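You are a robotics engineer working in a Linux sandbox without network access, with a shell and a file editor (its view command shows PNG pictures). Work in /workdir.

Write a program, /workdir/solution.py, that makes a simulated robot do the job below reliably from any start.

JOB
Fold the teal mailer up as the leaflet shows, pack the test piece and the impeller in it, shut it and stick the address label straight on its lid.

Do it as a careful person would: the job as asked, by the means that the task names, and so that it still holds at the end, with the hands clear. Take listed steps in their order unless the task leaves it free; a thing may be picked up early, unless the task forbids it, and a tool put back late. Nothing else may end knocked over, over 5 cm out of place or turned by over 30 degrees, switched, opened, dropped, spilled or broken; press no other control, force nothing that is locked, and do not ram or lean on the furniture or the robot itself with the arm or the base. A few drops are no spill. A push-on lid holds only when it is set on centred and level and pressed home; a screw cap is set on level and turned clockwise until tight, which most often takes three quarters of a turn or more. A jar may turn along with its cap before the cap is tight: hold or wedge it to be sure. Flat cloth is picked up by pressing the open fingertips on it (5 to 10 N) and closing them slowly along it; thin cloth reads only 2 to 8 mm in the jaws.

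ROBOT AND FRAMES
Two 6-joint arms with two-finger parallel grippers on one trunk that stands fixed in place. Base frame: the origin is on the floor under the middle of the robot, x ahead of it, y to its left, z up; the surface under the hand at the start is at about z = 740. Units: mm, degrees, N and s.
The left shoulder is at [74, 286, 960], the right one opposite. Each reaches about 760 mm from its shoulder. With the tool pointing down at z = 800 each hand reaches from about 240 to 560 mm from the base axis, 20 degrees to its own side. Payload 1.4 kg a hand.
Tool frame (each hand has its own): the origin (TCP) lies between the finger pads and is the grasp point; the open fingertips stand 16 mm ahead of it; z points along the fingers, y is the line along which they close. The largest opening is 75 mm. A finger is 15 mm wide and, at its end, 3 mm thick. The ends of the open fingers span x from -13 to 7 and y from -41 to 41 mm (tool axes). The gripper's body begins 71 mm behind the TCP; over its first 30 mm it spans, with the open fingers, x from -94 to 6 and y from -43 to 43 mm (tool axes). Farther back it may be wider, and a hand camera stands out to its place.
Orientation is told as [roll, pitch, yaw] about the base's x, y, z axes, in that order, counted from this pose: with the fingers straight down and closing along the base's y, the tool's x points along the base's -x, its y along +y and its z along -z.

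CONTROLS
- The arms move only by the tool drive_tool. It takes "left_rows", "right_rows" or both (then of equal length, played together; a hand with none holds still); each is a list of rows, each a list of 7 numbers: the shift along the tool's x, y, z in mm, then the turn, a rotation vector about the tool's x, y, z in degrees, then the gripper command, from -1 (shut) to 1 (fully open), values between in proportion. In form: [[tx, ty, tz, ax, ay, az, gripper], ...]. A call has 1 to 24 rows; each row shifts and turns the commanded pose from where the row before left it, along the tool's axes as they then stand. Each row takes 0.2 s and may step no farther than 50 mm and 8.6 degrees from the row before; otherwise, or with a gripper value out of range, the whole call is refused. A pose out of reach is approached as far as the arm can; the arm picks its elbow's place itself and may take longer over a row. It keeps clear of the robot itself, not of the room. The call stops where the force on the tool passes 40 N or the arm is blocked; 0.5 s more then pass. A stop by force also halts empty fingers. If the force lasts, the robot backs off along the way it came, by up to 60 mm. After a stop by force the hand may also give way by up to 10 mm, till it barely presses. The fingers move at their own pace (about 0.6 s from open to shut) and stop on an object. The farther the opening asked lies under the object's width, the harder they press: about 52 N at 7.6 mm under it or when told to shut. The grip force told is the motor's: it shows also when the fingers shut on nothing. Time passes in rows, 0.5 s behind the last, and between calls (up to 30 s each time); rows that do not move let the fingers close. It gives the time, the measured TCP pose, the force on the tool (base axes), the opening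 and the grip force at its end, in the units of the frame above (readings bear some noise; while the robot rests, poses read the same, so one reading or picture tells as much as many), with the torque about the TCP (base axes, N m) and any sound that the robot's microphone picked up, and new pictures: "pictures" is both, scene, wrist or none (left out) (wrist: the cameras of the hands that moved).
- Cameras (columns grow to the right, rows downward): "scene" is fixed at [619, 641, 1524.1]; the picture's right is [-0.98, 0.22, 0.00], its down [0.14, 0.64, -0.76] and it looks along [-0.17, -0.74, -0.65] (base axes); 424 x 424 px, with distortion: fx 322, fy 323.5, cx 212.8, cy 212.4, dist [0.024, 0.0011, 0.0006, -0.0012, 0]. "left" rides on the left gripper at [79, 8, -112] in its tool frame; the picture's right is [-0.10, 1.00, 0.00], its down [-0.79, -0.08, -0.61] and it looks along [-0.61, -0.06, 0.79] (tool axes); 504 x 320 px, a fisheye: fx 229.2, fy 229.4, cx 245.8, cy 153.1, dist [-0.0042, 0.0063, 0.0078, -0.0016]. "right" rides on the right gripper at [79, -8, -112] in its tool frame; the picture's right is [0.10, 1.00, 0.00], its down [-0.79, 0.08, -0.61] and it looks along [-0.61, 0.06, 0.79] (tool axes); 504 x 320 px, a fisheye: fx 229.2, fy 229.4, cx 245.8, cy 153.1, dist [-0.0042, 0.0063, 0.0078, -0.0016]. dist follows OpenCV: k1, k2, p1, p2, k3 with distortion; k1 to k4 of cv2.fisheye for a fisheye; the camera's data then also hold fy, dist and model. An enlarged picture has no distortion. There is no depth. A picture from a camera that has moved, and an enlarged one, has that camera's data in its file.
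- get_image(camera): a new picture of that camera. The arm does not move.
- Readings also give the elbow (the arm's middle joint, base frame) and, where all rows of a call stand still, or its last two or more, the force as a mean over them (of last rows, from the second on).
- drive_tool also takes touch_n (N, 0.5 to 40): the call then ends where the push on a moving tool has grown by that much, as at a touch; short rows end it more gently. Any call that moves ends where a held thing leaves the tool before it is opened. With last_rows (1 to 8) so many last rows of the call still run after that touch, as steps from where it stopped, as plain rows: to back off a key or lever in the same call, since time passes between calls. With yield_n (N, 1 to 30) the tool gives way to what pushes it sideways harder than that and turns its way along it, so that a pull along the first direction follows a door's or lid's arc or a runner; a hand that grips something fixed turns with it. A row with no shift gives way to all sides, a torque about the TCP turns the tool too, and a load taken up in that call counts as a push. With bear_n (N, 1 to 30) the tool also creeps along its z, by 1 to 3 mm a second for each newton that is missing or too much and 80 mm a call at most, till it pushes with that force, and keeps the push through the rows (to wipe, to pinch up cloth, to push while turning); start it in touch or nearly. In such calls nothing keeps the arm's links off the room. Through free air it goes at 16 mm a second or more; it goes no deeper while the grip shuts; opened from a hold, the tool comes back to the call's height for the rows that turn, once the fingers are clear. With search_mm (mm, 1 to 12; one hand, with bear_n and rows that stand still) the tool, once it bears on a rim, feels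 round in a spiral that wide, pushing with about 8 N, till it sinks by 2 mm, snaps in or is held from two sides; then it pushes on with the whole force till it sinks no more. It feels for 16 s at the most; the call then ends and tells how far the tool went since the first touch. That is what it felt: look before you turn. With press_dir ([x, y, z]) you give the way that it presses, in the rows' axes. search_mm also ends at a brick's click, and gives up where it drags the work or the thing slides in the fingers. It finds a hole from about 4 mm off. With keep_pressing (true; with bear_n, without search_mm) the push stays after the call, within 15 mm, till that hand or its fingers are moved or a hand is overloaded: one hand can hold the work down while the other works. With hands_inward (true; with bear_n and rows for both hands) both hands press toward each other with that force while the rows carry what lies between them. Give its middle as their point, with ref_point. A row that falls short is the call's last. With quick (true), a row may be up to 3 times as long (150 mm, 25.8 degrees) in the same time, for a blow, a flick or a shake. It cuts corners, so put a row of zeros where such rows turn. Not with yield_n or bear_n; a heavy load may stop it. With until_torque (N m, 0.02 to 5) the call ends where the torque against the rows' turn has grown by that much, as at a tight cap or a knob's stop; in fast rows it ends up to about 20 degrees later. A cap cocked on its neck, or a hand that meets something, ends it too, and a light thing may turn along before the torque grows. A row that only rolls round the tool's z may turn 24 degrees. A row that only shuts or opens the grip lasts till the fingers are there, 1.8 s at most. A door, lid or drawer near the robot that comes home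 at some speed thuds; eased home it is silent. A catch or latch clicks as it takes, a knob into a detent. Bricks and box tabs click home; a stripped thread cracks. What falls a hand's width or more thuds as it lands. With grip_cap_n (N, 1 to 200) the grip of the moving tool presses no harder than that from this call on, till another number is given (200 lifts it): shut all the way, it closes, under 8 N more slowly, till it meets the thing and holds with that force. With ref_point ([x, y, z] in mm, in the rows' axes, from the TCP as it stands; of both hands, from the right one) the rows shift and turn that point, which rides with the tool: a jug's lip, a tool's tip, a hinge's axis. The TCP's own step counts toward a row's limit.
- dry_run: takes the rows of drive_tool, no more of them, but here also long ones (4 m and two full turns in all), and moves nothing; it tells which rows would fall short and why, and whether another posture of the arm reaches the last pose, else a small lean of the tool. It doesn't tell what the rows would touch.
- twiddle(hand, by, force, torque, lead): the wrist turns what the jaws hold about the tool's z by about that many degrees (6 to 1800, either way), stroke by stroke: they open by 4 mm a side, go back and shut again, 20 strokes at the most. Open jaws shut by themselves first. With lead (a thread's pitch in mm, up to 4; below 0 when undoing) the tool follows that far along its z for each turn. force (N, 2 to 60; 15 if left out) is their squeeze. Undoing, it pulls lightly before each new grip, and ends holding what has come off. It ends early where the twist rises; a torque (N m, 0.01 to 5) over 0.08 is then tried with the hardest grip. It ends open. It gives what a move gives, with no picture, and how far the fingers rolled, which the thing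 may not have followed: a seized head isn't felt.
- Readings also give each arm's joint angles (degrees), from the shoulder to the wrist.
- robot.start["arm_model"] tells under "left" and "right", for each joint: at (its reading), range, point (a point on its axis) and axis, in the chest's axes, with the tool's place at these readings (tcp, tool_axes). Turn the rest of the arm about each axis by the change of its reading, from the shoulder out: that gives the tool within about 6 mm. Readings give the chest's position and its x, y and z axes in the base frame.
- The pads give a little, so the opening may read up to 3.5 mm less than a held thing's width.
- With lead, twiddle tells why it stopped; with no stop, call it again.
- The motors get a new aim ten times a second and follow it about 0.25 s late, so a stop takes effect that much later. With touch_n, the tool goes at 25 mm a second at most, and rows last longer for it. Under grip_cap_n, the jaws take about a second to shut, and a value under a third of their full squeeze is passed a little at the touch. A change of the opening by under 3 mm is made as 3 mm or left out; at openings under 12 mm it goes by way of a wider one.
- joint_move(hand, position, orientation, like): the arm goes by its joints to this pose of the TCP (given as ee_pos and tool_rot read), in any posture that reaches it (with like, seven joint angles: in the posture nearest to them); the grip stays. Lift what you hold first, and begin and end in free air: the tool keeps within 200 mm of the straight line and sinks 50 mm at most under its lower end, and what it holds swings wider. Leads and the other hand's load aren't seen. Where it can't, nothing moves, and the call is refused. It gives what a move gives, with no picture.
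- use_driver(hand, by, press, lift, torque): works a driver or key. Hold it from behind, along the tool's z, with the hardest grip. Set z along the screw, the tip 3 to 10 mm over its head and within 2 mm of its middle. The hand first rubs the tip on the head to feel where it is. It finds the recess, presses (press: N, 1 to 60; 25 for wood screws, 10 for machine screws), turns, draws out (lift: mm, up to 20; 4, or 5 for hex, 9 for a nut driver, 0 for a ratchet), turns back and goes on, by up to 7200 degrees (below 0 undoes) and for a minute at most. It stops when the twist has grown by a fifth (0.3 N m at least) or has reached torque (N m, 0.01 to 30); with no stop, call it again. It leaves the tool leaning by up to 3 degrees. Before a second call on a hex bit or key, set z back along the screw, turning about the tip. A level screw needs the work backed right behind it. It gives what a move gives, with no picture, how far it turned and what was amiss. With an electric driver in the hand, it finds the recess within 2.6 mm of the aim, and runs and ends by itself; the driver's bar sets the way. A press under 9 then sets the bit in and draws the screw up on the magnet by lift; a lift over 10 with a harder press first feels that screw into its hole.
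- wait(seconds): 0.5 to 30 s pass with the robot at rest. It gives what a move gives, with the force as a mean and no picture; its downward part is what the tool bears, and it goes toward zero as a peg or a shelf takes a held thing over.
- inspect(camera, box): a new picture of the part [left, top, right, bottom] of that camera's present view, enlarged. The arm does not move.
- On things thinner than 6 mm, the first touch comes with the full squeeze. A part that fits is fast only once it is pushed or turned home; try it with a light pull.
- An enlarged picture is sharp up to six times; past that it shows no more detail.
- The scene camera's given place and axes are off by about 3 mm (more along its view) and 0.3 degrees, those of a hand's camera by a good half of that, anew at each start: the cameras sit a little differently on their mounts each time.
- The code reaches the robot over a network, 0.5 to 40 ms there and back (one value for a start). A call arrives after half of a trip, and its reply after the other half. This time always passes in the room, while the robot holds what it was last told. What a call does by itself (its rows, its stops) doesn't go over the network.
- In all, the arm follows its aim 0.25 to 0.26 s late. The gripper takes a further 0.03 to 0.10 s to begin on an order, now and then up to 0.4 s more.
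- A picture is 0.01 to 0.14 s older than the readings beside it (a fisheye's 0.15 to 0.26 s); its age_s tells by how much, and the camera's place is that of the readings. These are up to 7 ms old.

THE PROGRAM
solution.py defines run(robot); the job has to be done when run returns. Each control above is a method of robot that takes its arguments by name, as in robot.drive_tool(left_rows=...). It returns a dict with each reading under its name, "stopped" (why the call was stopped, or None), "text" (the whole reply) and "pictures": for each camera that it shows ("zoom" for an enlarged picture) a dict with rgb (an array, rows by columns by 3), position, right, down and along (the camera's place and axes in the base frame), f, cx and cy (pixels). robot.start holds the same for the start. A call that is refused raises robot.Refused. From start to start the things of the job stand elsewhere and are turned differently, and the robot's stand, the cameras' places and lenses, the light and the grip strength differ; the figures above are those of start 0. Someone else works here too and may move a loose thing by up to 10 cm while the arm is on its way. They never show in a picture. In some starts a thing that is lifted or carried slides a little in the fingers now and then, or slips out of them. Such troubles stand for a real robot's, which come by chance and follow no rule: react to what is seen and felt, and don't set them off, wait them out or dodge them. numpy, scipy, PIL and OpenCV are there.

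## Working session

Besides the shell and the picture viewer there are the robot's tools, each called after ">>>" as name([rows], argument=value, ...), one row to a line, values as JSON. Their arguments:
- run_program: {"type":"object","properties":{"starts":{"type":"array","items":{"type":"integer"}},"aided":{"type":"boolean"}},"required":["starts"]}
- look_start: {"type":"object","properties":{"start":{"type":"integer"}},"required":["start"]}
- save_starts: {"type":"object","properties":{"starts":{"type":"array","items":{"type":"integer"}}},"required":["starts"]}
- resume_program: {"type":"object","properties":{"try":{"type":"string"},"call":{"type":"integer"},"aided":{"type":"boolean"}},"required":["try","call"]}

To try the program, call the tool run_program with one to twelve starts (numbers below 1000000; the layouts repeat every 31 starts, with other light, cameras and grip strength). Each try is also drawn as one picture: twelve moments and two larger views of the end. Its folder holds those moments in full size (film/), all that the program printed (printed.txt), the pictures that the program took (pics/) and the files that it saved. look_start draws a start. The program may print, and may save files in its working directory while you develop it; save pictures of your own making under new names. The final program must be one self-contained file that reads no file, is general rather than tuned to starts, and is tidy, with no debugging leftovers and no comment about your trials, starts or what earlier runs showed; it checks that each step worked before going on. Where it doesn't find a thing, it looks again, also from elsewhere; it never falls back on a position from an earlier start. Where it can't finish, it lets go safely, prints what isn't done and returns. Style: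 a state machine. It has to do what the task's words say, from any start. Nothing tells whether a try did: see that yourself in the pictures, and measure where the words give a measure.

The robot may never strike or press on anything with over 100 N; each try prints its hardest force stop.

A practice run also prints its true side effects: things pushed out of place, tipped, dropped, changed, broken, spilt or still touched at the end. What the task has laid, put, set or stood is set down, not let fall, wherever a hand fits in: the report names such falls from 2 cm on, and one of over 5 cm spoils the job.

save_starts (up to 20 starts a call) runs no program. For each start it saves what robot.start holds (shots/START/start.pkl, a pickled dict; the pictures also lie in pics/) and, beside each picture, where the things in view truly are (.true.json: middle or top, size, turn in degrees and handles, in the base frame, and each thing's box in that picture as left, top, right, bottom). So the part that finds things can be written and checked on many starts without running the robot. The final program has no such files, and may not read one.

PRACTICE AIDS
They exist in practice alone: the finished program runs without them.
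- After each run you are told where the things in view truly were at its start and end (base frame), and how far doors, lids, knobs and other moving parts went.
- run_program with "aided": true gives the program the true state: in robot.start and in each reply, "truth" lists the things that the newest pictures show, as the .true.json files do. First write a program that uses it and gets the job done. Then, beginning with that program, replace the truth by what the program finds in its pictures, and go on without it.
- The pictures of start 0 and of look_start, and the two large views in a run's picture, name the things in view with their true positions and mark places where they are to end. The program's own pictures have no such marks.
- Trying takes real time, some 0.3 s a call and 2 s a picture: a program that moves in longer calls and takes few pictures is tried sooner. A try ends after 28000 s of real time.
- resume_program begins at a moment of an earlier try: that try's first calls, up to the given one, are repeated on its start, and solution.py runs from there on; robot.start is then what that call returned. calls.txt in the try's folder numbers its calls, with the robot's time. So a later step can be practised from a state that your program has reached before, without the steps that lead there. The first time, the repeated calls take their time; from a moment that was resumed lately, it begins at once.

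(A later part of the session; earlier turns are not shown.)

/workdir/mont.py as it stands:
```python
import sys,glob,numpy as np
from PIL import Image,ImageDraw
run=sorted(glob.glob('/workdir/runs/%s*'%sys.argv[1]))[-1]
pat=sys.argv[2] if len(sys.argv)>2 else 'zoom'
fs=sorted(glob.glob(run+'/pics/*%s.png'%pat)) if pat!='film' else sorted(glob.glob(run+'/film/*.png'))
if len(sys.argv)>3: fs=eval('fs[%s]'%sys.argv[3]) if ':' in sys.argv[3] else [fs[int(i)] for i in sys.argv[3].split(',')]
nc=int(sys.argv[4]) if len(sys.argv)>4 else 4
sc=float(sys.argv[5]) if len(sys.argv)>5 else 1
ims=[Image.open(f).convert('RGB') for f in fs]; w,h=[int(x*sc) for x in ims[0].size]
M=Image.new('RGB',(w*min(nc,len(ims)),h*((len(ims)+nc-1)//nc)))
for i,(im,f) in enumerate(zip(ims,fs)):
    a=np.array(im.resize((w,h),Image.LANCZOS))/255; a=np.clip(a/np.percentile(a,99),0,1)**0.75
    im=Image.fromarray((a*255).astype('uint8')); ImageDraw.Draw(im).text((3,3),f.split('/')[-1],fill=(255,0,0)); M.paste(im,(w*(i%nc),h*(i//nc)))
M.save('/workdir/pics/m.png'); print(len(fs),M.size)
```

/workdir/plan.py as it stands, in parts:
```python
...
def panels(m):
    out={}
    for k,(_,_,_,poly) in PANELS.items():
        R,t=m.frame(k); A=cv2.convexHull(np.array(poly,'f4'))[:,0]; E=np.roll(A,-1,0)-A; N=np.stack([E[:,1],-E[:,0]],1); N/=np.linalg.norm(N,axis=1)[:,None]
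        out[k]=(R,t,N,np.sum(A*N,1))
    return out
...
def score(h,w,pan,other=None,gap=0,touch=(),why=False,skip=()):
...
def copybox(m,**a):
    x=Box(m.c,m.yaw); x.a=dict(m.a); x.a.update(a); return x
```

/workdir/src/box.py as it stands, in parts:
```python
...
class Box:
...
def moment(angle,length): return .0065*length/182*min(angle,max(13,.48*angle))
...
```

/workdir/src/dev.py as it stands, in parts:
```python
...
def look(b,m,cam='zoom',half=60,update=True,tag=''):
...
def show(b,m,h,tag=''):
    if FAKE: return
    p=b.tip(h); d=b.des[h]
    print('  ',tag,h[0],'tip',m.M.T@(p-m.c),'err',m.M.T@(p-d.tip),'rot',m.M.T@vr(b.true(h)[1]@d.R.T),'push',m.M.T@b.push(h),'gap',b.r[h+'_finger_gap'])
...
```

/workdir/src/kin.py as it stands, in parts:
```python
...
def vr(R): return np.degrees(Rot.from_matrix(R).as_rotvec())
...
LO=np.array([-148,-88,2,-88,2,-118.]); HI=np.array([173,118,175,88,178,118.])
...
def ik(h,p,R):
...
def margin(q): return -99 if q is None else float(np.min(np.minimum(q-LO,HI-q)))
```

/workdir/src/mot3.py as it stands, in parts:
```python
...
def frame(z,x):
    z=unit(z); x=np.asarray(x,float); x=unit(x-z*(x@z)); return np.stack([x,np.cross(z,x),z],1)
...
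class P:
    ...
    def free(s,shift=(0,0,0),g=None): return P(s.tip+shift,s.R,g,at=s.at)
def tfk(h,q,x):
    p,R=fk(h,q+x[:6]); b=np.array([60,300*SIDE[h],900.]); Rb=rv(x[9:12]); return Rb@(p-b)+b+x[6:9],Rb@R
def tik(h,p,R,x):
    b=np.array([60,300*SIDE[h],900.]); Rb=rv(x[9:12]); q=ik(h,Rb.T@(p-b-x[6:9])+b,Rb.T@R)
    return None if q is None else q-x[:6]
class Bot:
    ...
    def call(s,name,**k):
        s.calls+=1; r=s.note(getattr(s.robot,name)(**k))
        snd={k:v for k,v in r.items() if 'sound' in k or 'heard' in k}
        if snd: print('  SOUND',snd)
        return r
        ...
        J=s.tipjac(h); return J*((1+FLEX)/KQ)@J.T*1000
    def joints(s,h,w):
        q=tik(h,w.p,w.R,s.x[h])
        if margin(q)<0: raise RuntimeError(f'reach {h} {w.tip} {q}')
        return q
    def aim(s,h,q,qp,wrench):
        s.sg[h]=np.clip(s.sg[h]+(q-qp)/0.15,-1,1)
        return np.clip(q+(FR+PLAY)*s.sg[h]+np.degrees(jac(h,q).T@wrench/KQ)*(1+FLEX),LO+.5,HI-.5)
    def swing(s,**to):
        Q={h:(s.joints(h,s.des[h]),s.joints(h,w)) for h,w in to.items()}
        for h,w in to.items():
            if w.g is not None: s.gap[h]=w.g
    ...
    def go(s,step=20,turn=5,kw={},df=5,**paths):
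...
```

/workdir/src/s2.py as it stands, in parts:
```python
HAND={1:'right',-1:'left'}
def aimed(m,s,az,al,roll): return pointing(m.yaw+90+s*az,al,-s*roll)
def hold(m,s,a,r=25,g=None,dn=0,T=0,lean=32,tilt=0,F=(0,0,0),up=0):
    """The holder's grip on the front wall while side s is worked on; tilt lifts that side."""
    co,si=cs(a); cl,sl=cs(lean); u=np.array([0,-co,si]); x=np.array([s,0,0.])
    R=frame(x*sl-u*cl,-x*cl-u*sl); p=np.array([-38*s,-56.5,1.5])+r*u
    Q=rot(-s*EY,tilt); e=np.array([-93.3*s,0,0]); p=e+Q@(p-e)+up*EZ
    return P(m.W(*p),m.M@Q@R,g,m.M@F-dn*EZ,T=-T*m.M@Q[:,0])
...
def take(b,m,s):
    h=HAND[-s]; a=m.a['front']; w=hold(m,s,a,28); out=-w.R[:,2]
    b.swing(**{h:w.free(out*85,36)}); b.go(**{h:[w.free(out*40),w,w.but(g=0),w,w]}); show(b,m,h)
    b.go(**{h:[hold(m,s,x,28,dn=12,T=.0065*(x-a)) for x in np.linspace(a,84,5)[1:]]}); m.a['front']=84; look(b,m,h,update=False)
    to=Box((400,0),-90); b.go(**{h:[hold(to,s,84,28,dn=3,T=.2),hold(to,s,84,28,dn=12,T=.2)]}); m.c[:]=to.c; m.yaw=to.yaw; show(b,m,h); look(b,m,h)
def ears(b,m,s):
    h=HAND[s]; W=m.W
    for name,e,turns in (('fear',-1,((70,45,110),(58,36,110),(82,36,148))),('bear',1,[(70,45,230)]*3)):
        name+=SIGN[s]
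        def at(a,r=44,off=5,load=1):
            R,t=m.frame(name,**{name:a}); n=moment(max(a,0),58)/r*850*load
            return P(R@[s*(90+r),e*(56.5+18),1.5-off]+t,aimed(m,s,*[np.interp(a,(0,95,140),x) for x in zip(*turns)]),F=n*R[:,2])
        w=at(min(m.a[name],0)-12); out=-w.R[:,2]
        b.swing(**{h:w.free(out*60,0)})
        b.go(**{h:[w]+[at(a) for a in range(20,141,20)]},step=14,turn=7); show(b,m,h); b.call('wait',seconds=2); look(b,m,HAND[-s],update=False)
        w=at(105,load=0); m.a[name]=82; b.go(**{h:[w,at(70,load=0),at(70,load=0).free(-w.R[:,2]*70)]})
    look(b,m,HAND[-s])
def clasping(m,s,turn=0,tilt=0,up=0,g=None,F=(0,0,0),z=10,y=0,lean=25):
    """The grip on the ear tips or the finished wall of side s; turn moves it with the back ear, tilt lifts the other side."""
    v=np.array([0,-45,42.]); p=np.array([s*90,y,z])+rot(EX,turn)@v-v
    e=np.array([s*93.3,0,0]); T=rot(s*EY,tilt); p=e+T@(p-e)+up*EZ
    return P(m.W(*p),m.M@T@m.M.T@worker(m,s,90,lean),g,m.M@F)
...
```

>>> resume_program(try="runs/043_start22", call=91, aided=true)

```text
start 22: the program ran to its end; ended at 206 s after 15 calls; force stops 0; side effects: sp box left front ear is still touched; sp box right back ear is still touched; sp box left back ear is still touched; sp box right front ear is still touched; picture: runs/044_start22/film.png
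truly, at the start (base frame, mm): teal mailer middle [433.0, -12.0, 741.0], turned -180.0 degrees; test piece middle [264.0, 212.0, 749.0], turned 80.0 degrees; teal mailer inside top [433.0, -16.0, 743.0], turned -180.0 degrees; impeller middle [492.0, 318.0, 749.0], turned -51.0 degrees; address label middle [363.0, -390.0, 815.0], turned -90.0 degrees; teal mailer right lid wing middle [328.0, -187.0, 741.0], turned to 0.0 degrees (shut 90.0, open 0.0); teal mailer lid middle [433.0, -187.0, 741.0], turned to -0.0 degrees (shut 90.0, open 0.0); teal mailer right back ear middle [318.0, -99.0, 741.0], turned to 0.0 degrees (shut 90.0, open 0.0); teal mailer back wall middle [433.0, -100.0, 741.0], turned to -0.0 degrees (shut 90.0, open 0.0); teal mailer tuck flap middle [433.0, -269.0, 741.0], turned to -0.0 degrees (shut 90.0, open 0.0); teal mailer right outer wall middle [308.0, -12.0, 741.0], turned to -0.0 degrees (shut 90.0, open 0.0); teal mailer left lid wing middle [538.0, -187.0, 741.0], turned to 0.0 degrees (shut 90.0, open 0.0); teal mailer right front ear middle [318.0, 74.0, 741.0], turned to -0.0 degrees (shut 90.0, open 0.0); label feeder middle [401.0, -390.0, 777.0], turned -90.0 degrees; teal mailer right wall top middle [273.0, -12.0, 741.0], turned to 0.0 degrees (shut 90.0, open 0.0); teal mailer right inner wall middle [239.0, -12.0, 741.0], turned to 0.0 degrees (shut 90.0, open 0.0)
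truly, at the end (base frame, mm): teal mailer middle [377.0, 6.0, 742.0], turned -90.0 degrees; test piece middle [425.0, 478.0, 749.0], turned -169.0 degrees; impeller middle [518.0, 448.0, 749.0], turned 10.0 degrees; address label middle [442.0, -366.0, 815.0], turned -120.0 degrees; teal mailer left front ear middle [346.0, 96.0, 771.0], turned to 90.6 degrees (shut 90.0, open 0.0); teal mailer right front ear middle [344.0, -94.0, 774.0], turned to 65.9 degrees (shut 90.0, open 0.0); teal mailer left back ear middle [411.0, 96.0, 773.0], turned to 90.5 degrees (shut 90.0, open 0.0); teal mailer right back ear middle [411.0, -83.0, 775.0], turned to 89.6 degrees (shut 90.0, open 0.0); teal mailer left outer wall middle [377.0, 131.0, 742.0], turned to 1.0 degrees (shut 90.0, open 0.0); teal mailer right outer wall middle [377.0, -119.0, 746.0], turned to 3.1 degrees (shut 90.0, open 0.0); teal mailer right wall top middle [377.0, -152.0, 750.0], turned to 40.0 degrees (shut 90.0, open 0.0); teal mailer left wall top middle [377.0, 166.0, 742.0], turned to 1.1 degrees (shut 90.0, open 0.0); teal mailer right inner wall middle [377.0, -177.0, 773.0], turned to -0.8 degrees (shut 90.0, open 0.0); teal mailer front wall middle [321.0, 7.0, 774.0], turned to 90.5 degrees (shut 90.0, open 0.0); teal mailer left inner wall middle [376.0, 200.0, 743.0], turned to 1.0 degrees (shut 90.0, open 0.0); teal mailer back wall middle [436.0, 7.0, 774.0], turned to 85.6 degrees (shut 90.0, open 0.0)
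truly, parts that move: teal mailer right lid wing turns from 90 (shut) to 0 (open) degrees: 0 at the start, 0 to 0.4 on the way, 0.4 at the end; teal mailer lid turns from 90 (shut) to 0 (open) degrees: -0 at the start, -0.1 to -0 on the way, -0.1 at the end; teal mailer right back ear turns from 90 (shut) to 0 (open) degrees: 0 at the start, -3.9 to 139.9 on the way, 89.6 at the end; teal mailer back wall turns from 90 (shut) to 0 (open) degrees: -0 at the start, -0 to 86.5 on the way, 85.6 at the end; teal mailer tuck flap turns from 90 (shut) to 0 (open) degrees: -0 at the start, -0 to -0 on the way, -0 at the end; teal mailer right outer wall turns from 90 (shut) to 0 (open) degrees: -0 at the start, -0 to 3.1 on the way, 3.1 at the end; teal mailer left lid wing turns from 90 (shut) to 0 (open) degrees: 0 at the start, 0 to 0.1 on the way, 0.1 at the end; teal mailer right front ear turns from 90 (shut) to 0 (open) degrees: -0 at the start, -0 to 151.6 on the way, 65.9 at the end
  t=192 box [382.0, 9.0, 765.0] -88.0 tilt 12 front=92 back=86 fear-=90 bear-=90 outer-=8 top-=2 inner-=1
    r tip [94.8 -4.  91.5] err [-4.5 -4.   2.2] rot [0.3 0.4 1.3] push [ 0.6 -0.4  0.2] gap 0.0
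    l tip [-91.2   0.   10.2] err [-1.2  0.   0.2] rot [-0.5  0.1  1. ] push [ 2.2  0.3 -8.2] gap 2.2
  t=197 box [383.0, 9.0, 741.0] -89.0 tilt 0 front=90 back=85 fear+=81 bear+=78 outer+=3 top+=40 inner+=-1 fear-=92 bear-=92 outer-=1 top-=1
== mark raise1 call 97
  ! arm 9 body 39 joint 4 {'right': array([384.7, -87. , 780. ]), 'left': array([381.4,  99. , 750. ])}
    r tip [89.8 -7.6 31.3] err [-6.2 -7.6 -8.7] rot [-2.3  1.8  0.5] push [-0.1 -1.2  2.6] gap 47.6
  t=202 box [375.0, 4.0, 745.0] -92.0 tilt 2 front=90 back=86 fear+=76 bear+=96 outer+=3 top+=40 fear-=94 bear-=94 outer-=2 top-=1 inner-=1
    r tip [97.5 -8.9 17. ] err [ 1.5 -8.9 -8. ] rot [-2.6 -0.   0.6] push [ 0.6 -0.5  1.1] gap 35.8
  t=203 box [377.0, 6.0, 742.0] -90.0 tilt 0 front=90 back=86 fear+=52 bear+=85 outer+=3 top+=40 inner+=-1 fear-=91 bear-=91 outer-=1 top-=1 inner-=1
    r tip [97.5 -2.3 22. ] err [ 1.5 -2.3 -3. ] rot [-0.8 -0.2  0.3] push [ 0.2 -0.6  1.9] gap 12.0
  t=204 box [377.0, 6.0, 742.0] -90.0 tilt 1 front=90 back=86 fear+=62 bear+=86 outer+=3 top+=40 inner+=-1 fear-=91 bear-=90 outer-=1 top-=1 inner-=1
    r tip [98.2 -2.2 22. ] err [ 2.2 -2.2 -3. ] rot [-0.8 -0.4  0.6] push [-0.  -0.5  1.6] gap 2.0
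  t=206 box [377.0, 6.0, 742.0] -90.0 tilt 1 front=90 back=86 fear+=66 bear+=90 outer+=3 top+=40 inner+=-1 fear-=91 bear-=90 outer-=1 top-=1 inner-=1
== mark roll1 call 106
```

```bash
cd /workdir && python3 mont.py 044 left -5: 3 1 && ls runs/044_start22/film runs/044_start22/pics | tail -30
```

```text
5 (1512, 640)
runs/044_start22/film:
00_158s.png
01_158s.png
02_166s.png
03_166s.png
04_177s.png
05_177s.png
06_186s.png
07_186s.png
08_197s.png
09_197s.png
10_206s.png
11_206s.png

runs/044_start22/pics:
125_left.json
125_left.png
129_right.json
129_right.png
133_left.json
133_left.png
136_left.json
136_left.png
138_left.json
138_left.png
140_left.json
140_left.png
142_left.json
142_left.png
```

View /workdir/runs/044_start22/film.png

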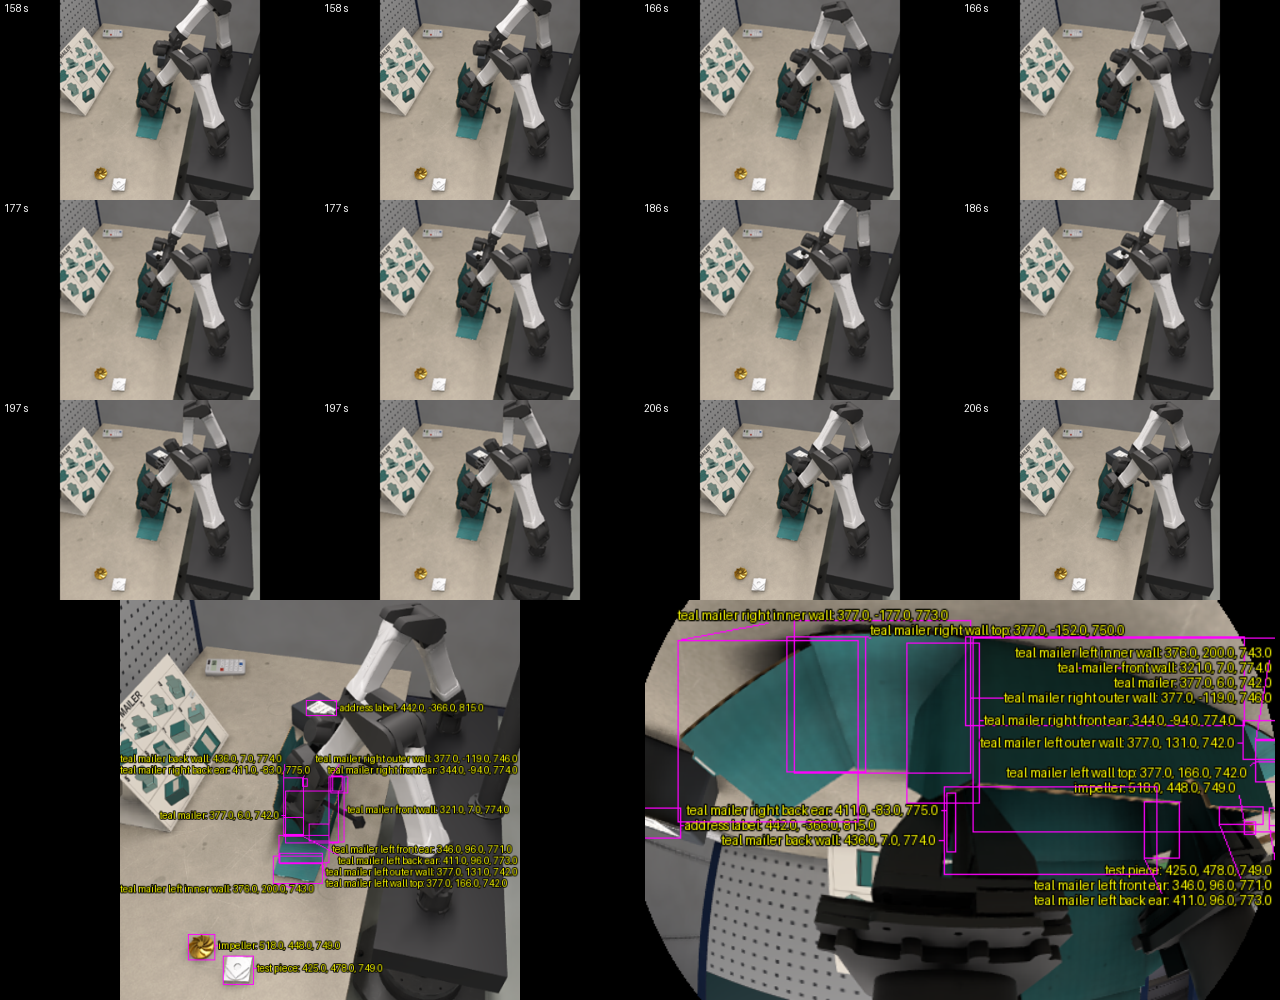

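```bash
cd /workdir && cat plan.py && cat /tmp/p1.py | head -40
```

```text
"""offline search of tool orientations along a path of fingertip places"""
import numpy as np,itertools,sys
g={}; exec(''.join(open(f'src/{f}.py').read() for f in ['kin','col','mot3','box','cache','dev','s1','s2']),g); globals().update(g)
def panels(m):
    out={}
    for k,(_,_,_,poly) in PANELS.items():
        R,t=m.frame(k); A=cv2.convexHull(np.array(poly,'f4'))[:,0]; E=np.roll(A,-1,0)-A; N=np.stack([E[:,1],-E[:,0]],1); N/=np.linalg.norm(N,axis=1)[:,None]
        out[k]=(R,t,N,np.sum(A*N,1))
    return out
F8=np.linspace(0,1,10)[:,None]
def score(h,w,pan,other=None,gap=0,touch=(),why=False,skip=()):
    q=ik(h,w.p,w.R); mg=margin(q)
    if mg<3: return (-50,'joint') if why else -50
    a0,a1=capsules(h,q,gap); a0[9:]+=.3*(a1-a0)[9:]
    pts=(a0[:,None]+(a1-a0)[:,None]*F8).reshape(-1,3); r=np.repeat(CAPS[:,6],10)
    slack=np.ones(len(r)); fin=np.linalg.norm(pts-w.tip,axis=1); slack=np.clip(75/np.maximum(fin,1),1,3)
    res={'joint':mg*2,'body':body_clear(h,q,gap)}
    for k,(R,t,N,c) in list(pan.items())+[('table',(None,)*4)]:
        if k in skip: continue
        if R is None: d=pts[:,2]-TABLE-r
        else:
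            p=(pts-t)@R; d=np.hypot(np.maximum((p[:,:2]@N.T-c).max(1),0),p[:,2]-1.5)-1.5-r
        d=d*slack*(2 if k in touch else 1); i=np.argmin(d); res[k+':'+CAPN[i//10]]=d[i]
    if other is not None:
        qo,go=other; res['arm']=clearance(*((q,qo,gap,go) if h=='left' else (qo,q,go,gap)))
    return sorted((round(float(v)),k) for k,v in res.items())[:3] if why else min(res.values())
def search(h,way,azs,als,rolls,top=4,cap=40):
    """way: list of (label, make(R)->P, box, other, gap, touch)"""
    G=list(itertools.product(azs,als,rolls)); Rs=[pointing(*x) for x in G]; S=[]
    for lab,mk,m,other,gap,touch in way:
        pan=panels(m); s=np.array([score(h,mk(R),pan,other,gap,touch) for R in Rs]); S.append(s)
        print(lab,' | '.join(f'{G[i]} {s[i]:.0f}' for i in np.argsort(-s)[:top]))
    S=np.array(S); c=S.min(0)
    for i in np.argsort(-c)[:top]: print('const',G[i],S[:,i].round())
    return G,S
def copybox(m,**a):
    x=Box(m.c,m.yaw); x.a=dict(m.a); x.a.update(a); return x
exec(open('plan.py').read())
m=Box((400,0),-90); m.a.update(front=88,back=83); s=-1; h='left'; w=hold(m,s,88); other=(ik('right',w.p,w.R),3)
name=sys.argv[1]; e=1 if name=='bear-' else -1
if len(sys.argv)>2: m.a[sys.argv[2]]=86
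way=[]
for a in (0,50,100,150):
    x=copybox(m,**{name:a}); R,t=x.frame(name); p=R@[s*(90+44),e*(56.5+18),-4.5]+t
    way.append((a,(lambda p:lambda R:P(p,R))(p),x,other,0,(name,)))
G,S=search(h,way,range(-120,-44,10),range(25,66,10),range(80,281,15),5)
```

```bash
cd /workdir && cat > /tmp/p2.py <<'E'
exec(open('plan.py').read())
m=Box((415,60),-90); m.a.update(front=90,back=86); s=int(sys.argv[2]); h=HAND[s]; o=HAND[-s]
w=hold(m,s,88) if s<0 else clasping(m,-s); other=(ik(o,w.p,w.R),3)
name=sys.argv[1]+SIGN[s]; e=1 if name[0]=='b' else -1
if len(sys.argv)>3: m.a[sys.argv[3]+SIGN[s]]=93
way=[]
for a in (0,50,100,140,170):
    x=copybox(m,**{name:a}); R,t=x.frame(name); p=R@[s*(90+42),e*(56.5+22),-4.5]+t
    way.append((a,(lambda p:lambda R:P(p,R))(p),x,other,0,(name,)))
import plan
G=list(itertools.product(range(40,141,10),range(25,76,10),range(80,281,15))); Rs=[aimed(m,s,*x) for x in G]; S=[]
for lab,mk,mm,other,gap,touch in way:
    pan=panels(mm); sc=np.array([score(h,mk(R),pan,other,gap,touch) for R in Rs]); S.append(sc)
    print(lab,' | '.join(f'{G[i]} {sc[i]:.0f}' for i in np.argsort(-sc)[:6]))
S=np.array(S); c=S.min(0)
for i in np.argsort(-c)[:5]: print('const',G[i],S[:,i].round())
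E
(python3 /tmp/p2.py fear 1; python3 /tmp/p2.py bear 1 fear) > /tmp/a.txt & (python3 /tmp/p2.py fear -1; python3 /tmp/p2.py bear -1 fear) > /tmp/b.txt; wait; cat /tmp/a.txt /tmp/b.txt
```

```text
0 (70, 45, 110) 51 | (60, 55, 110) 50 | (50, 65, 110) 49 | (40, 65, 110) 48 | (50, 65, 125) 48 | (50, 55, 95) 47
50 (50, 55, 95) 47 | (50, 45, 110) 45 | (60, 55, 95) 45 | (40, 45, 110) 45 | (40, 55, 95) 43 | (40, 55, 110) 42
100 (60, 35, 95) 32 | (50, 35, 95) 31 | (50, 45, 80) 30 | (50, 35, 110) 29 | (60, 45, 80) 29 | (50, 35, 125) 27
140 (80, 35, 155) 17 | (70, 35, 80) 17 | (90, 55, 185) 15 | (70, 25, 95) 15 | (90, 65, 185) 15 | (80, 45, 185) 14
170 (90, 25, 245) 11 | (90, 35, 245) 11 | (90, 45, 245) 10 | (90, 75, 245) 9 | (80, 75, 260) 8 | (90, 65, 245) 8
const (100, 35, 170) [14. 14. 12.  7.  7.]
const (110, 45, 200) [7. 1. 1. 3. 2.]
const (90, 35, 200) [ 7. 18.  5.  6.  0.]
const (100, 45, 170) [ 5.  1. -0.  7.  3.]
const (100, 35, 200) [ 7. 19. 14. -3.  0.]
0 (40, 35, 125) 31 | (40, 35, 110) 26 | (40, 35, 140) 25 | (80, 35, 230) 24 | (50, 35, 125) 23 | (40, 45, 125) 23
50 (100, 35, 95) 35 | (80, 35, 95) 34 | (90, 35, 95) 34 | (90, 45, 80) 34 | (90, 45, 95) 32 | (70, 35, 245) 32
100 (60, 45, 80) 31 | (50, 65, 230) 27 | (70, 45, 80) 27 | (60, 55, 80) 26 | (50, 55, 215) 26 | (50, 45, 80) 26
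140 (40, 65, 245) 23 | (40, 65, 230) 21 | (50, 65, 245) 20 | (70, 55, 230) 18 | (70, 45, 230) 17 | (50, 65, 230) 17
170 (40, 55, 245) 16 | (90, 25, 95) 16 | (50, 55, 245) 16 | (60, 25, 230) 15 | (40, 55, 230) 15 | (60, 45, 245) 15
const (60, 45, 230) [ 4. 16.  7.  8. 12.]
const (60, 35, 215) [ 6. 19.  5.  4. 11.]
const (60, 55, 230) [ 4. 14. 14. 13.  5.]
const (80, 25, 230) [21. 24. 10.  7.  2.]
const (60, 35, 200) [ 1. 14. 16.  1.  9.]
0 (70, 45, 110) 51 | (60, 55, 110) 50 | (50, 65, 110) 49 | (40, 65, 110) 48 | (50, 65, 125) 48 | (50, 55, 95) 47
50 (50, 55, 95) 47 | (50, 35, 110) 46 | (40, 45, 110) 46 | (50, 45, 110) 45 | (60, 35, 110) 45 | (60, 55, 95) 45
100 (60, 35, 95) 32 | (50, 35, 95) 31 | (50, 45, 80) 30 | (50, 35, 110) 29 | (50, 25, 110) 29 | (60, 45, 80) 29
140 (70, 25, 95) 17 | (80, 35, 155) 17 | (70, 35, 80) 17 | (80, 45, 185) 14 | (80, 45, 170) 14 | (70, 45, 80) 14
170 (100, 55, 200) 4 | (100, 45, 170) 3 | (100, 45, 200) 2 | (90, 35, 80) 2 | (100, 65, 200) 1 | (110, 55, 200) 1
const (100, 45, 170) [ 5.  1. -0.  1.  3.]
const (90, 45, 80) [20. 21.  1. -4.  0.]
const (100, 45, 155) [-4.  3. -0.  0. -4.]
const (90, 35, 80) [22. 18.  0. -4.  2.]
const (90, 25, 80) [12. 11. -1. -4. -1.]
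0 (40, 35, 125) 31 | (40, 35, 110) 26 | (40, 25, 110) 25 | (50, 25, 110) 25 | (40, 35, 140) 25 | (40, 25, 95) 24
50 (90, 35, 95) 38 | (80, 35, 95) 37 | (100, 35, 95) 34 | (90, 45, 95) 31 | (80, 45, 80) 28 | (70, 25, 110) 28
100 (60, 45, 80) 31 | (70, 45, 80) 27 | (60, 25, 95) 27 | (70, 25, 95) 26 | (60, 55, 80) 26 | (50, 45, 80) 26
140 (80, 45, 230) 18 | (70, 45, 230) 17 | (70, 35, 230) 17 | (70, 35, 215) 16 | (80, 35, 230) 16 | (80, 35, 200) 16
170 (70, 25, 230) 17 | (70, 45, 245) 14 | (60, 35, 230) 14 | (60, 45, 245) 13 | (60, 45, 230) 13 | (60, 45, 200) 13
const (60, 45, 230) [ 4. 16.  7.  8. 13.]
const (60, 35, 215) [ 6. 19.  5.  4.  9.]
const (80, 25, 215) [4. 7. 6. 7. 6.]
const (60, 55, 230) [ 4. 14. 14. 13.  5.]
const (80, 35, 200) [ 2. 16. 12. 16.  2.]
```

```bash
cd /workdir && python3 - <<'E'
s=open('src/s2.py').read()
old=s[s.index("def ears("):s.index("def clasping(")]
new='''def ears(b,m,s):
    h=HAND[s]; W=m.W
    for name,e,end,turns in (('fear',-1,153,((70,45,110),(58,36,110),(82,36,148),(92,36,165))),('bear',1,166,[(70,45,230)]*3+[(62,45,236)])):
        name+=SIGN[s]
        def at(a,r=43,off=5,load=1):
            R,t=m.frame(name,**{name:a}); n=moment(max(a,0),58)/r*850*load
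            return P(R@[s*(90+r),e*(56.5+20),1.5-off]+t,aimed(m,s,*[np.interp(a,(0,95,140,165),x) for x in zip(*turns)]),F=n*R[:,2])
        w=at(min(m.a[name],0)-12); out=-w.R[:,2]
        b.swing(**{h:w.free(out*60,0)})
        b.go(**{h:[w]+[at(a) for a in np.linspace(20,end,8)]},step=14,turn=7); show(b,m,h); b.call('wait',seconds=2); look(b,m,HAND[-s],update=False)
        w=at(108,load=0); m.a[name]=92; b.go(**{h:[at(135,load=.5),w,w.free(-w.R[:,2]*70)]})
    look(b,m,HAND[-s])
'''
s=s.replace(old,new).replace("to=Box((400,0),-90)","to=Box((420,60),-90)")
open('src/s2.py','w').write(s)
E
python3 dv.py s1,s2 035:carry
```

```text
resume runs/035_start22 call 48
  ! arm 152 body 6 joint 39 {'right': array([293.2,   5.1, 818.5])}
  ~ right fear+:fing-4 table:fing+2 | take b.go(**{h:[hold(m,s,x,28,dn=12,T=.0065*(x-a)) for x in np.li
  ~ right fear+:fing-4 | take to=Box((420,60),-90); b.go(**{h:[hold(to,s,84,28,dn=3,T=.2),
== mark take1 call 52
  ~ left fear-:fing-3 | ears b.go(**{h:[w]+[at(a) for a in np.linspace(20,end,8)]},step=1
  ~ left fear-:fing-4 | ears w=at(108,load=0); m.a[name]=92; b.go(**{h:[at(135,load=.5),w
 in todo: f(b,m); mark(b,m,f.__name__)
                   ~^^^^^
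  File "solution.py", line 398, in ears1
    def ears1(b,m): ears(b,m,-1)
                    ~~~~^^^^^^^^
  File "solution.py", line 360, in ears
    b.swing(**{h:w.free(out*60,0)})
    ~~~~~~~^^^^^^^^^^^^^^^^^^^^^^^^
  File "solution.py", line 129, in swing
    Q={h:(s.joints(h,s.des[h]),s.joints(h,w)) for h,w in to.items()}
                               ~~~~~~~~^^^^^
  File "solution.py", line 123, in joints
    if margin(q)<0: raise RuntimeError(f'reach {h} {w.tip} {q}')
                    ^^^^^^^^^^^^^^^^^^^^^^^^^^^^^^^^^^^^^^^^^^^^
RuntimeError: reach left [478.2 230.9 802.1] [  -3.5   26.5  120.9   14.3   45.8 -120. ]

robot time 20
```

```bash
cd /workdir && python3 - <<'E'
s=open('src/mot3.py').read()
old=s[s.index("    def joints(s,h,w):"):s.index("    def aim(")]
new='''    def joints(s,h,w):
        """Joint angles for the way point; near a wrist limit the tool leans and the tip stays."""
        R=w.R
        for _ in range(8):
            q=tik(h,w.tip-R@w.at,R,s.x[h])
            if q is None or margin(q)>3: break
            R=tfk(h,np.clip(q,LO+4,HI-4),s.x[h])[1]
        if margin(q)<1 or np.linalg.norm(vr(R.T@w.R))>20: raise RuntimeError(f'reach {h} {w.tip} {q}')
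        return q
'''
open('src/mot3.py','w').write(s.replace(old,new))
E
python3 dv.py s1,s2 035:carry
```

```text
resume runs/035_start22 call 48
  ! arm 152 body 6 joint 39 {'right': array([293.2,   5.1, 818.5])}
  ~ right fear+:fing-4 table:fing+2 | take b.go(**{h:[hold(m,s,x,28,dn=12,T=.0065*(x-a)) for x in np.li
  ~ right fear+:fing-4 | take to=Box((420,60),-90); b.go(**{h:[hold(to,s,84,28,dn=3,T=.2),
== mark take1 call 52
  ~ left fear-:fing-3 | ears b.go(**{h:[w]+[at(a) for a in np.linspace(20,end,8)]},step=1
  ~ left fear-:fing-4 | ears w=at(108,load=0); m.a[name]=92; b.go(**{h:[at(135,load=.5),w
  ~ left back:fing+1 lid:fing-1 fear-:edge+8 bear-:fing+8 wing-:fing+7 | ears b.go(**{h:[w]+[at(a) for a in np.linspace(20,end,8)]},step=1
  ~ left bear-:fing-3 | ears w=at(108,load=0); m.a[name]=92; b.go(**{h:[at(135,load=.5),w
== mark ears1 call 60
  ~ left lid:edge+3 wing-:edge+3 | clasp b.swing(**{h:w.free(out*65,30)}); b.go(**{h:[w.free(out*20),
  ~ right fear+:rail-1 | clasp b.swing(**{h:w.free(out*65,30)}); b.go(**{h:[w.free(out*20),
  ~ left lid:edge+3 fear-:fing+3 wing-:edge+3 | clasp b.go(**{h:[w.but(g=0),w,w,w,w,w]},kw=dict(grip_cap_n=7)); sh
  ~ left fear-:fing-3 bear-:edge+4 | clasp b.go(**{h:[clasping(m,s,0,y=-5,F=(0,-.6*f,-.8*f))]},step=4);
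  ~ left fear-:fing-3 bear-:edge+4 | clasp w=b.des[h]; b.go(**{h:[w.but(g=0),w,w]},kw=dict(grip_cap_n=2
  ~ left fear-:fing-4 bear-:edge+1 | clasp w=b.des[h]; b.go(**{h:[w.but(g=0),w,w]},kw=dict(grip_cap_n=2
  ~ right fear+:fing-4 | clasp v=hold(m,s,90,28); b.go(**{o:[v,v.but(g=30),v,v.free(-v.R[:,
== mark clasp1 call 67
  ~ right fear+:fing-4 | ears b.go(**{h:[w]+[at(a) for a in np.linspace(20,end,8)]},step=1
  ~ right fear+:fing-4 | ears w=at(108,load=0); m.a[name]=92; b.go(**{h:[at(135,load=.5),w
  ~ right back:fing+3 lid:fing+2 wing+:fing+9 | ears b.go(**{h:[w]+[at(a) for a in np.linspace(20,end,8)]},step=1
  ~ right bear+:fing-4 | ears w=at(108,load=0); m.a[name]=92; b.go(**{h:[at(135,load=.5),w
== mark ears2 call 75
  ~ left lid:edge+6 fear-:fing-4 bear-:edge+3 wing-:edge+5 | raise_side b.swing(**{h:P(W(s*255,-20,90),R)}); b.go(**{o:[H(0,2),H(0,u
  ~ left lid:edge+8 fear-:fing-4 bear-:edge-2 wing-:edge+7 | raise_side b.go(**{h:[at(30,100,42),at(45,90,34),at(58,85,26),at(70,84,
== mark raise1 call 79
  ~ right fear+:fing+4 | roll b.go(**{h:[at(22,48,47,4),at(35,48,46,4.5,1),at(60,48,44,4,2
  ~ left fear-:fing-4 bear-:edge+0 | roll b.go(**{h:[at(22,48,47,4),at(35,48,46,4.5,1),at(60,48,44,4,2
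  ~ left fear-:fing-4 bear-:edge-2 | roll b.go(**{h:[at(90,42,32,1,3),at(90,36,25,0,3)],o:[H(8)]}); sh
  ~ right fear+:fing+8 | roll b.go(**{h:[at(90,24,25,0,3),at(90,16,25,0,2),at(90,12,25,0,0
  ~ right fear+:fing+3 | roll w=b.des[h]; b.go(**{h:[w.but(g=0),w.but(),w.but()]}); show(b
== mark roll1 call 84
robot time 83
```

>>> resume_program(try="runs/035_start22", call=48, aided=true)

```text
start 22: the program ran to its end; ended at 155 s after 28 calls; force stops 0; side effects: sp box front is still touched; sp box left front ear is still touched; picture: runs/045_start22/film.png
truly, at the start (base frame, mm): teal mailer middle [433.0, -12.0, 741.0], turned -180.0 degrees; test piece middle [264.0, 212.0, 749.0], turned 80.0 degrees; teal mailer inside top [433.0, -16.0, 743.0], turned -180.0 degrees; impeller middle [492.0, 318.0, 749.0], turned -51.0 degrees; address label middle [363.0, -390.0, 815.0], turned -90.0 degrees; teal mailer right lid wing middle [328.0, -187.0, 741.0], turned to 0.0 degrees (shut 90.0, open 0.0); teal mailer lid middle [433.0, -187.0, 741.0], turned to -0.0 degrees (shut 90.0, open 0.0); teal mailer right back ear middle [318.0, -99.0, 741.0], turned to 0.0 degrees (shut 90.0, open 0.0); teal mailer back wall middle [433.0, -100.0, 741.0], turned to -0.0 degrees (shut 90.0, open 0.0); teal mailer tuck flap middle [433.0, -269.0, 741.0], turned to -0.0 degrees (shut 90.0, open 0.0); teal mailer right outer wall middle [308.0, -12.0, 741.0], turned to -0.0 degrees (shut 90.0, open 0.0); teal mailer left lid wing middle [538.0, -187.0, 741.0], turned to 0.0 degrees (shut 90.0, open 0.0); teal mailer right front ear middle [318.0, 74.0, 741.0], turned to -0.0 degrees (shut 90.0, open 0.0); label feeder middle [401.0, -390.0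, 777.0], turned -90.0 degrees; teal mailer right wall top middle [273.0, -12.0, 741.0], turned to 0.0 degrees (shut 90.0, open 0.0); teal mailer right inner wall middle [239.0, -12.0, 741.0], turned to 0.0 degrees (shut 90.0, open 0.0)
truly, at the end (base frame, mm): teal mailer middle [418.0, 61.0, 743.0], turned -89.0 degrees; test piece middle [425.0, 478.0, 749.0], turned -169.0 degrees; teal mailer inside top [422.0, 61.0, 745.0], turned -89.0 degrees; impeller middle [518.0, 448.0, 749.0], turned 10.0 degrees; teal mailer left front ear middle [385.0, 147.0, 775.0], turned to 95.2 degrees (shut 90.0, open 0.0); teal mailer front wall middle [362.0, 59.0, 775.0], turned to 89.6 degrees (shut 90.0, open 0.0); teal mailer left outer wall middle [416.0, 186.0, 745.0], turned to 0.1 degrees (shut 90.0, open 0.0); teal mailer right front ear middle [363.0, -56.0, 772.0], turned to 0.0 degrees (shut 90.0, open 0.0); teal mailer left back ear middle [487.0, 176.0, 772.0], turned to -7.6 degrees (shut 90.0, open 0.0); teal mailer left wall top middle [416.0, 220.0, 746.0], turned to -0.0 degrees (shut 90.0, open 0.0); teal mailer back wall middle [486.0, 61.0, 773.0], turned to 69.8 degrees (shut 90.0, open 0.0); teal mailer right outer wall middle [420.0, -64.0, 742.0], turned to 1.0 degrees (shut 90.0, open 0.0); teal mailer left lid wing middle [515.0, 165.0, 855.0], turned to 0.1 degrees (shut 90.0, open 0.0); teal mailer left inner wall middle [415.0, 255.0, 747.0], turned to -0.0 degrees (shut 90.0, open 0.0); teal mailer right wall top middle [420.0, -99.0, 742.0], turned to -0.0 degrees (shut 90.0, open 0.0); teal mailer lid middle [516.0, 60.0, 853.0], turned to -0.0 degrees (shut 90.0, open 0.0)
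truly, parts that move: teal mailer right lid wing turns from 90 (shut) to 0 (open) degrees: 0 at the start, 0 to 0.3 on the way, 0.3 at the end; teal mailer lid turns from 90 (shut) to 0 (open) degrees: -0 at the start, -0.5 to 0.4 on the way, -0 at the end; teal mailer right back ear turns from 90 (shut) to 0 (open) degrees: 0 at the start, -20.1 to 0.2 on the way, -7.7 at the end; teal mailer back wall turns from 90 (shut) to 0 (open) degrees: -0 at the start, -0 to 145.1 on the way, 69.8 at the end; teal mailer tuck flap turns from 90 (shut) to 0 (open) degrees: -0 at the start, -0 to -0 on the way, 0 at the end; teal mailer right outer wall turns from 90 (shut) to 0 (open) degrees: -0 at the start, -0 to 1.8 on the way, 1 at the end; teal mailer left lid wing turns from 90 (shut) to 0 (open) degrees: 0 at the start, 0 to 0.1 on the way, 0.1 at the end; teal mailer right front ear turns from 90 (shut) to 0 (open) degrees: -0 at the start, -0 to -0 on the way, 0 at the end
  ! arm 152 body 6 joint 39 {'right': array([293.2,   5.1, 818.5])}
    r tip [ 35.  -72.5  24.1] err [-3.   1.9  1.1] rot [0.4 0.2 0. ] push [ 0.5 -0.7  0.1] gap 2.2
  t=111 box [438.0, 37.0, 741.0] -111.0 tilt 0 front=83 back=77 bear+=-8
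    r tip [ 36.3 -62.3  30. ] err [-1.7 -2.9  0.7] rot [-1.7  0.5 -1. ] push [ -0.7   0.5 -14.2] gap 2.2
  t=114 box [421.0, 54.0, 741.0] -92.0 tilt 0 front=85 back=77 bear+=-8
== mark take1 call 54
    l tip [-50.9 -42.5  22.3] err [ 3.  -8.1 -1.2] rot [-2.2 -0.8 -0.2] push [ 0.9 -1.7 -0.8] gap 0.0
  t=124 box [421.0, 54.0, 741.0] -92.0 tilt 0 front=85 back=77 bear+=-8 fear-=166 bear-=-8
    l tip [-48.7  63.1  35.4] err [ 0.8 16.9 11. ] rot [ 3.7 -0.3  0.3] push [ 0.4  0.9 -0.6] gap 0.0
  t=139 box [421.0, 54.0, 741.0] -92.0 tilt 0 front=85 back=70 fear-=95 bear-=-8
  t=141 box [421.0, 54.0, 741.0] -92.0 tilt 0 front=85 back=70 fear-=95 bear-=-8
== mark ears1 call 65
    l tip [-90.8  11.5  22. ] err [-0.8 -1.8 -1.5] rot [-0.4 -0.2 -0.2] push [-0.1 -0.3  1.1] gap 30.0
    l tip [-89.9  14.5  22.2] err [ 0.1  1.2 -1.2] rot [ 0.  -0.4 -0.3] push [-0.1 -0.6  1.2] gap 0.0
  t=150 box [421.0, 54.0, 741.0] -92.0 tilt 0 front=90 back=70 fear-=95 bear-=-8
   3 l tip [-81.6  14.8  21.4] err [ 8.4 19.8 11.4] rot [ 4.5 -1.5  0.4] push [-0.5 -3.4 -3.7] gap 0.0
  t=152 box [420.0, 54.0, 741.0] -91.0 tilt 0 front=90 back=70 fear-=102 bear-=-8
   6 l tip [-81.1  13.5  20.8] err [ 8.9 18.5 10.8] rot [ 4.1 -1.9  0.5] push [-0.7 -5.  -5.6] gap 0.0
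  t=153 box [419.0, 54.0, 741.0] -91.0 tilt 0 front=90 back=70 fear-=102 bear-=-8
   9 l tip [-81.4   8.8  18.6] err [ 8.6 13.8  8.6] rot [ 3.2 -1.8  0.4] push [-0.9 -6.5 -7.7] gap 0.0
  t=154 box [417.0, 55.0, 741.0] -90.0 tilt 0 front=91 back=70 fear-=102 bear-=-8
lution.py", line 268, in run
    for f in todo: f(b,m); mark(b,m,f.__name__)
                   ~^^^^^
  File "solution.py", line 404, in clasp1
    def clasp1(b,m): clasp(b,m,-1)
                     ~~~~~^^^^^^^^
  File "solution.py", line 380, in clasp
    b.go(**{h:[clasping(m,s,0,y=-5,F=(0,-.6*f,-.8*f))]},step=4); show(b,m,h,f); look(b,m,o,update=False)
    ~~~~^^^^^^^^^^^^^^^^^^^^^^^^^^^^^^^^^^^^^^^^^^^^^^^^^^^^^^^
  File "solution.py", line 155, in go
    return s.play(seq,kw)
           ~~~~~~^^^^^^^^
  File "solution.py", line 174, in play
    raise RuntimeError(str(bad))
RuntimeError: ['stopped in row 1 (left hand): the arm was blocked; the commanded pose is now the measured one']
```

```bash
cd /workdir && python3 - <<'E'
s=open('src/s2.py').read()
s=s.replace("w=at(min(m.a[name],0)-12); out=-w.R[:,2]","w=at(min(m.a[name],0)-(30 if e>0 else 15),52); out=-w.R[:,2]").replace("[w]+[at(a) for a in np.linspace(20,end,8)]","[w]+[at(a) for a in np.linspace(0,end,9)]")
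open('src/s2.py','w').write(s)
E
python3 dv.py s1,s2 045:take1 | head -8
```

```text
resume runs/045_start22 call 54
  ~ left fear-:fing-4 | ears b.go(**{h:[w]+[at(a) for a in np.linspace(0,end,9)]},step=14
  ~ left fear-:fing-4 | ears w=at(108,load=0); m.a[name]=92; b.go(**{h:[at(135,load=.5),w
  ~ left back:fing+6 lid:fing+6 bear-:edge+7 wing-:edge+9 | ears b.go(**{h:[w]+[at(a) for a in np.linspace(0,end,9)]},step=14
  ~ left bear-:fing-4 | ears w=at(108,load=0); m.a[name]=92; b.go(**{h:[at(135,load=.5),w
== mark ears1 call 63
  ~ right fear+:rail-2 | clasp b.swing(**{h:w.free(out*65,30)}); b.go(**{h:[w.free(out*20),
  ~ left fear-:fing+3 | clasp b.go(**{h:[w.but(g=0),w,w,w,w,w]},kw=dict(grip_cap_n=7)); sh
```

>>> resume_program(try="runs/045_start22", call=54, aided=true)

```text
start 22: the program ran to its end; ended at 157 s after 23 calls; force stops 0; side effects: sp box front is still touched; sp box left front ear is still touched; sp box left back ear is still touched; picture: runs/046_start22/film.png
truly, at the start (base frame, mm): teal mailer middle [433.0, -12.0, 741.0], turned -180.0 degrees; test piece middle [264.0, 212.0, 749.0], turned 80.0 degrees; teal mailer inside top [433.0, -16.0, 743.0], turned -180.0 degrees; impeller middle [492.0, 318.0, 749.0], turned -51.0 degrees; address label middle [363.0, -390.0, 815.0], turned -90.0 degrees; teal mailer right lid wing middle [328.0, -187.0, 741.0], turned to 0.0 degrees (shut 90.0, open 0.0); teal mailer lid middle [433.0, -187.0, 741.0], turned to -0.0 degrees (shut 90.0, open 0.0); teal mailer right back ear middle [318.0, -99.0, 741.0], turned to 0.0 degrees (shut 90.0, open 0.0); teal mailer back wall middle [433.0, -100.0, 741.0], turned to -0.0 degrees (shut 90.0, open 0.0); teal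 mailer tuck flap middle [433.0, -269.0, 741.0], turned to -0.0 degrees (shut 90.0, open 0.0); teal mailer right outer wall middle [308.0, -12.0, 741.0], turned to -0.0 degrees (shut 90.0, open 0.0); teal mailer left lid wing middle [538.0, -187.0, 741.0], turned to 0.0 degrees (shut 90.0, open 0.0); teal mailer right front ear middle [318.0, 74.0, 741.0], turned to -0.0 degrees (shut 90.0, open 0.0); label feeder middle [401.0, -390.0, 777.0], turned -90.0 degrees; teal mailer right wall top middle [273.0, -12.0, 741.0], turned to 0.0 degrees (shut 90.0, open 0.0); teal mailer right inner wall middle [239.0, -12.0, 741.0], turned to 0.0 degrees (shut 90.0, open 0.0)
truly, at the end (base frame, mm): teal mailer middle [421.0, 56.0, 743.0], turned -91.0 degrees; test piece middle [425.0, 478.0, 749.0], turned -169.0 degrees; teal mailer inside top [425.0, 56.0, 744.0], turned -91.0 degrees; impeller middle [518.0, 448.0, 749.0], turned 10.0 degrees; teal mailer left back ear middle [464.0, 145.0, 779.0], turned to 91.0 degrees (shut 90.0, open 0.0); teal mailer left front ear middle [390.0, 143.0, 773.0], turned to 95.7 degrees (shut 90.0, open 0.0); teal mailer front wall middle [364.0, 56.0, 774.0], turned to 89.6 degrees (shut 90.0, open 0.0); teal mailer left outer wall middle [422.0, 181.0, 743.0], turned to 0.1 degrees (shut 90.0, open 0.0); teal mailer right front ear middle [363.0, -59.0, 772.0], turned to 0.0 degrees (shut 90.0, open 0.0); teal mailer left wall top middle [423.0, 216.0, 744.0], turned to -0.0 degrees (shut 90.0, open 0.0); teal mailer back wall middle [487.0, 55.0, 773.0], turned to 72.6 degrees (shut 90.0, open 0.0); teal mailer right outer wall middle [420.0, -69.0, 742.0], turned to 0.4 degrees (shut 90.0, open 0.0); teal mailer left inner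 wall middle [423.0, 250.0, 744.0], turned to -0.0 degrees (shut 90.0, open 0.0); teal mailer left lid wing middle [514.0, 160.0, 856.0], turned to 0.1 degrees (shut 90.0, open 0.0); teal mailer right wall top middle [420.0, -104.0, 742.0], turned to -0.0 degrees (shut 90.0, open 0.0); teal mailer right back ear middle [489.0, -60.0, 770.0], turned to -7.6 degrees (shut 90.0, open 0.0)
truly, parts that move: teal mailer right lid wing turns from 90 (shut) to 0 (open) degrees: 0 at the start, 0 to 0.3 on the way, 0.3 at the end; teal mailer lid turns from 90 (shut) to 0 (open) degrees: -0 at the start, -0.1 to -0 on the way, -0 at the end; teal mailer right back ear turns from 90 (shut) to 0 (open) degrees: 0 at the start, -7.7 to 0 on the way, -7.6 at the end; teal mailer back wall turns from 90 (shut) to 0 (open) degrees: -0 at the start, -0 to 76.9 on the way, 72.6 at the end; teal mailer tuck flap turns from 90 (shut) to 0 (open) degrees: -0 at the start, -0 to -0 on the way, -0 at the end; teal mailer right outer wall turns from 90 (shut) to 0 (open) degrees: -0 at the start, -0 to 0.5 on the way, 0.4 at the end; teal mailer left lid wing turns from 90 (shut) to 0 (open) degrees: 0 at the start, 0 to 0.1 on the way, 0.1 at the end; teal mailer right front ear turns from 90 (shut) to 0 (open) degrees: -0 at the start, -0 to -0 on the way, 0 at the end
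    l tip [-51.2 -42.2  22.4] err [ 2.7 -7.8 -1.1] rot [-2.1 -1.  -0.3] push [ 1.3 -1.7 -1.2] gap 0.0
  t=125 box [421.0, 54.0, 741.0] -92.0 tilt 0 front=85 back=77 bear+=-8 fear-=166 bear-=-8
    l tip [-47.3  60.9  34. ] err [ 2.2 14.7  9.5] rot [3.2 0.1 0.5] push [-1.6 -1.6  3.3] gap 0.0
  t=140 box [421.0, 53.0, 741.0] -92.0 tilt 0 front=85 back=62 fear-=96 bear-=172
  t=142 box [421.0, 53.0, 741.0] -92.0 tilt 0 front=85 back=62 fear-=96 bear-=97
== mark ears1 call 66
    l tip [-89.3  20.1  24.9] err [ 0.7 -0.4 -1.5] rot [-0.4 -0.1 -0.1] push [-0.1  0.2  0. ] gap 30.0
    l tip [-89.7  23.6  25.9] err [ 0.3  3.1 -0.5] rot [ 0.1 -0.  -0.3] push [ 0.2 -0.1 -0.2] gap 2.8
  t=152 box [421.0, 53.0, 741.0] -92.0 tilt 0 front=90 back=62 fear-=96 bear-=90
   3 l tip [-89.1  15.3  19.3] err [ 0.9 20.3  9.3] rot [ 4.  -0.3  1.1] push [ 0.6 -3.6 -3.2] gap 2.8
  t=154 box [419.0, 54.0, 741.0] -91.0 tilt 0 front=90 back=73 fear-=96 bear-=91
   6 l tip [-89.   14.   19.3] err [ 1.  19.   9.3] rot [ 3.8 -0.4  1. ] push [ 0.5 -5.1 -5.8] gap 2.8
  t=154 box [419.0, 54.0, 741.0] -91.0 tilt 0 front=90 back=73 fear-=96 bear-=91
   9 l tip [-88.7  11.6  18. ] err [ 1.3 16.6  8. ] rot [ 3.6 -0.5  1.3] push [ 0.2 -7.3 -7. ] gap 2.8
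  t=155 box [419.0, 54.0, 741.0] -91.0 tilt 0 front=90 back=73 fear-=96 bear-=91
lution.py", line 268, in run
    for f in todo: f(b,m); mark(b,m,f.__name__)
                   ~^^^^^
  File "solution.py", line 404, in clasp1
    def clasp1(b,m): clasp(b,m,-1)
                     ~~~~~^^^^^^^^
  File "solution.py", line 380, in clasp
    b.go(**{h:[clasping(m,s,0,y=-5,F=(0,-.6*f,-.8*f))]},step=4); show(b,m,h,f); look(b,m,o,update=False)
    ~~~~^^^^^^^^^^^^^^^^^^^^^^^^^^^^^^^^^^^^^^^^^^^^^^^^^^^^^^^
  File "solution.py", line 155, in go
    return s.play(seq,kw)
           ~~~~~~^^^^^^^^
  File "solution.py", line 174, in play
    raise RuntimeError(str(bad))
RuntimeError: ['stopped in row 1 (left hand): the arm was blocked; the commanded pose is now the measured one']
```

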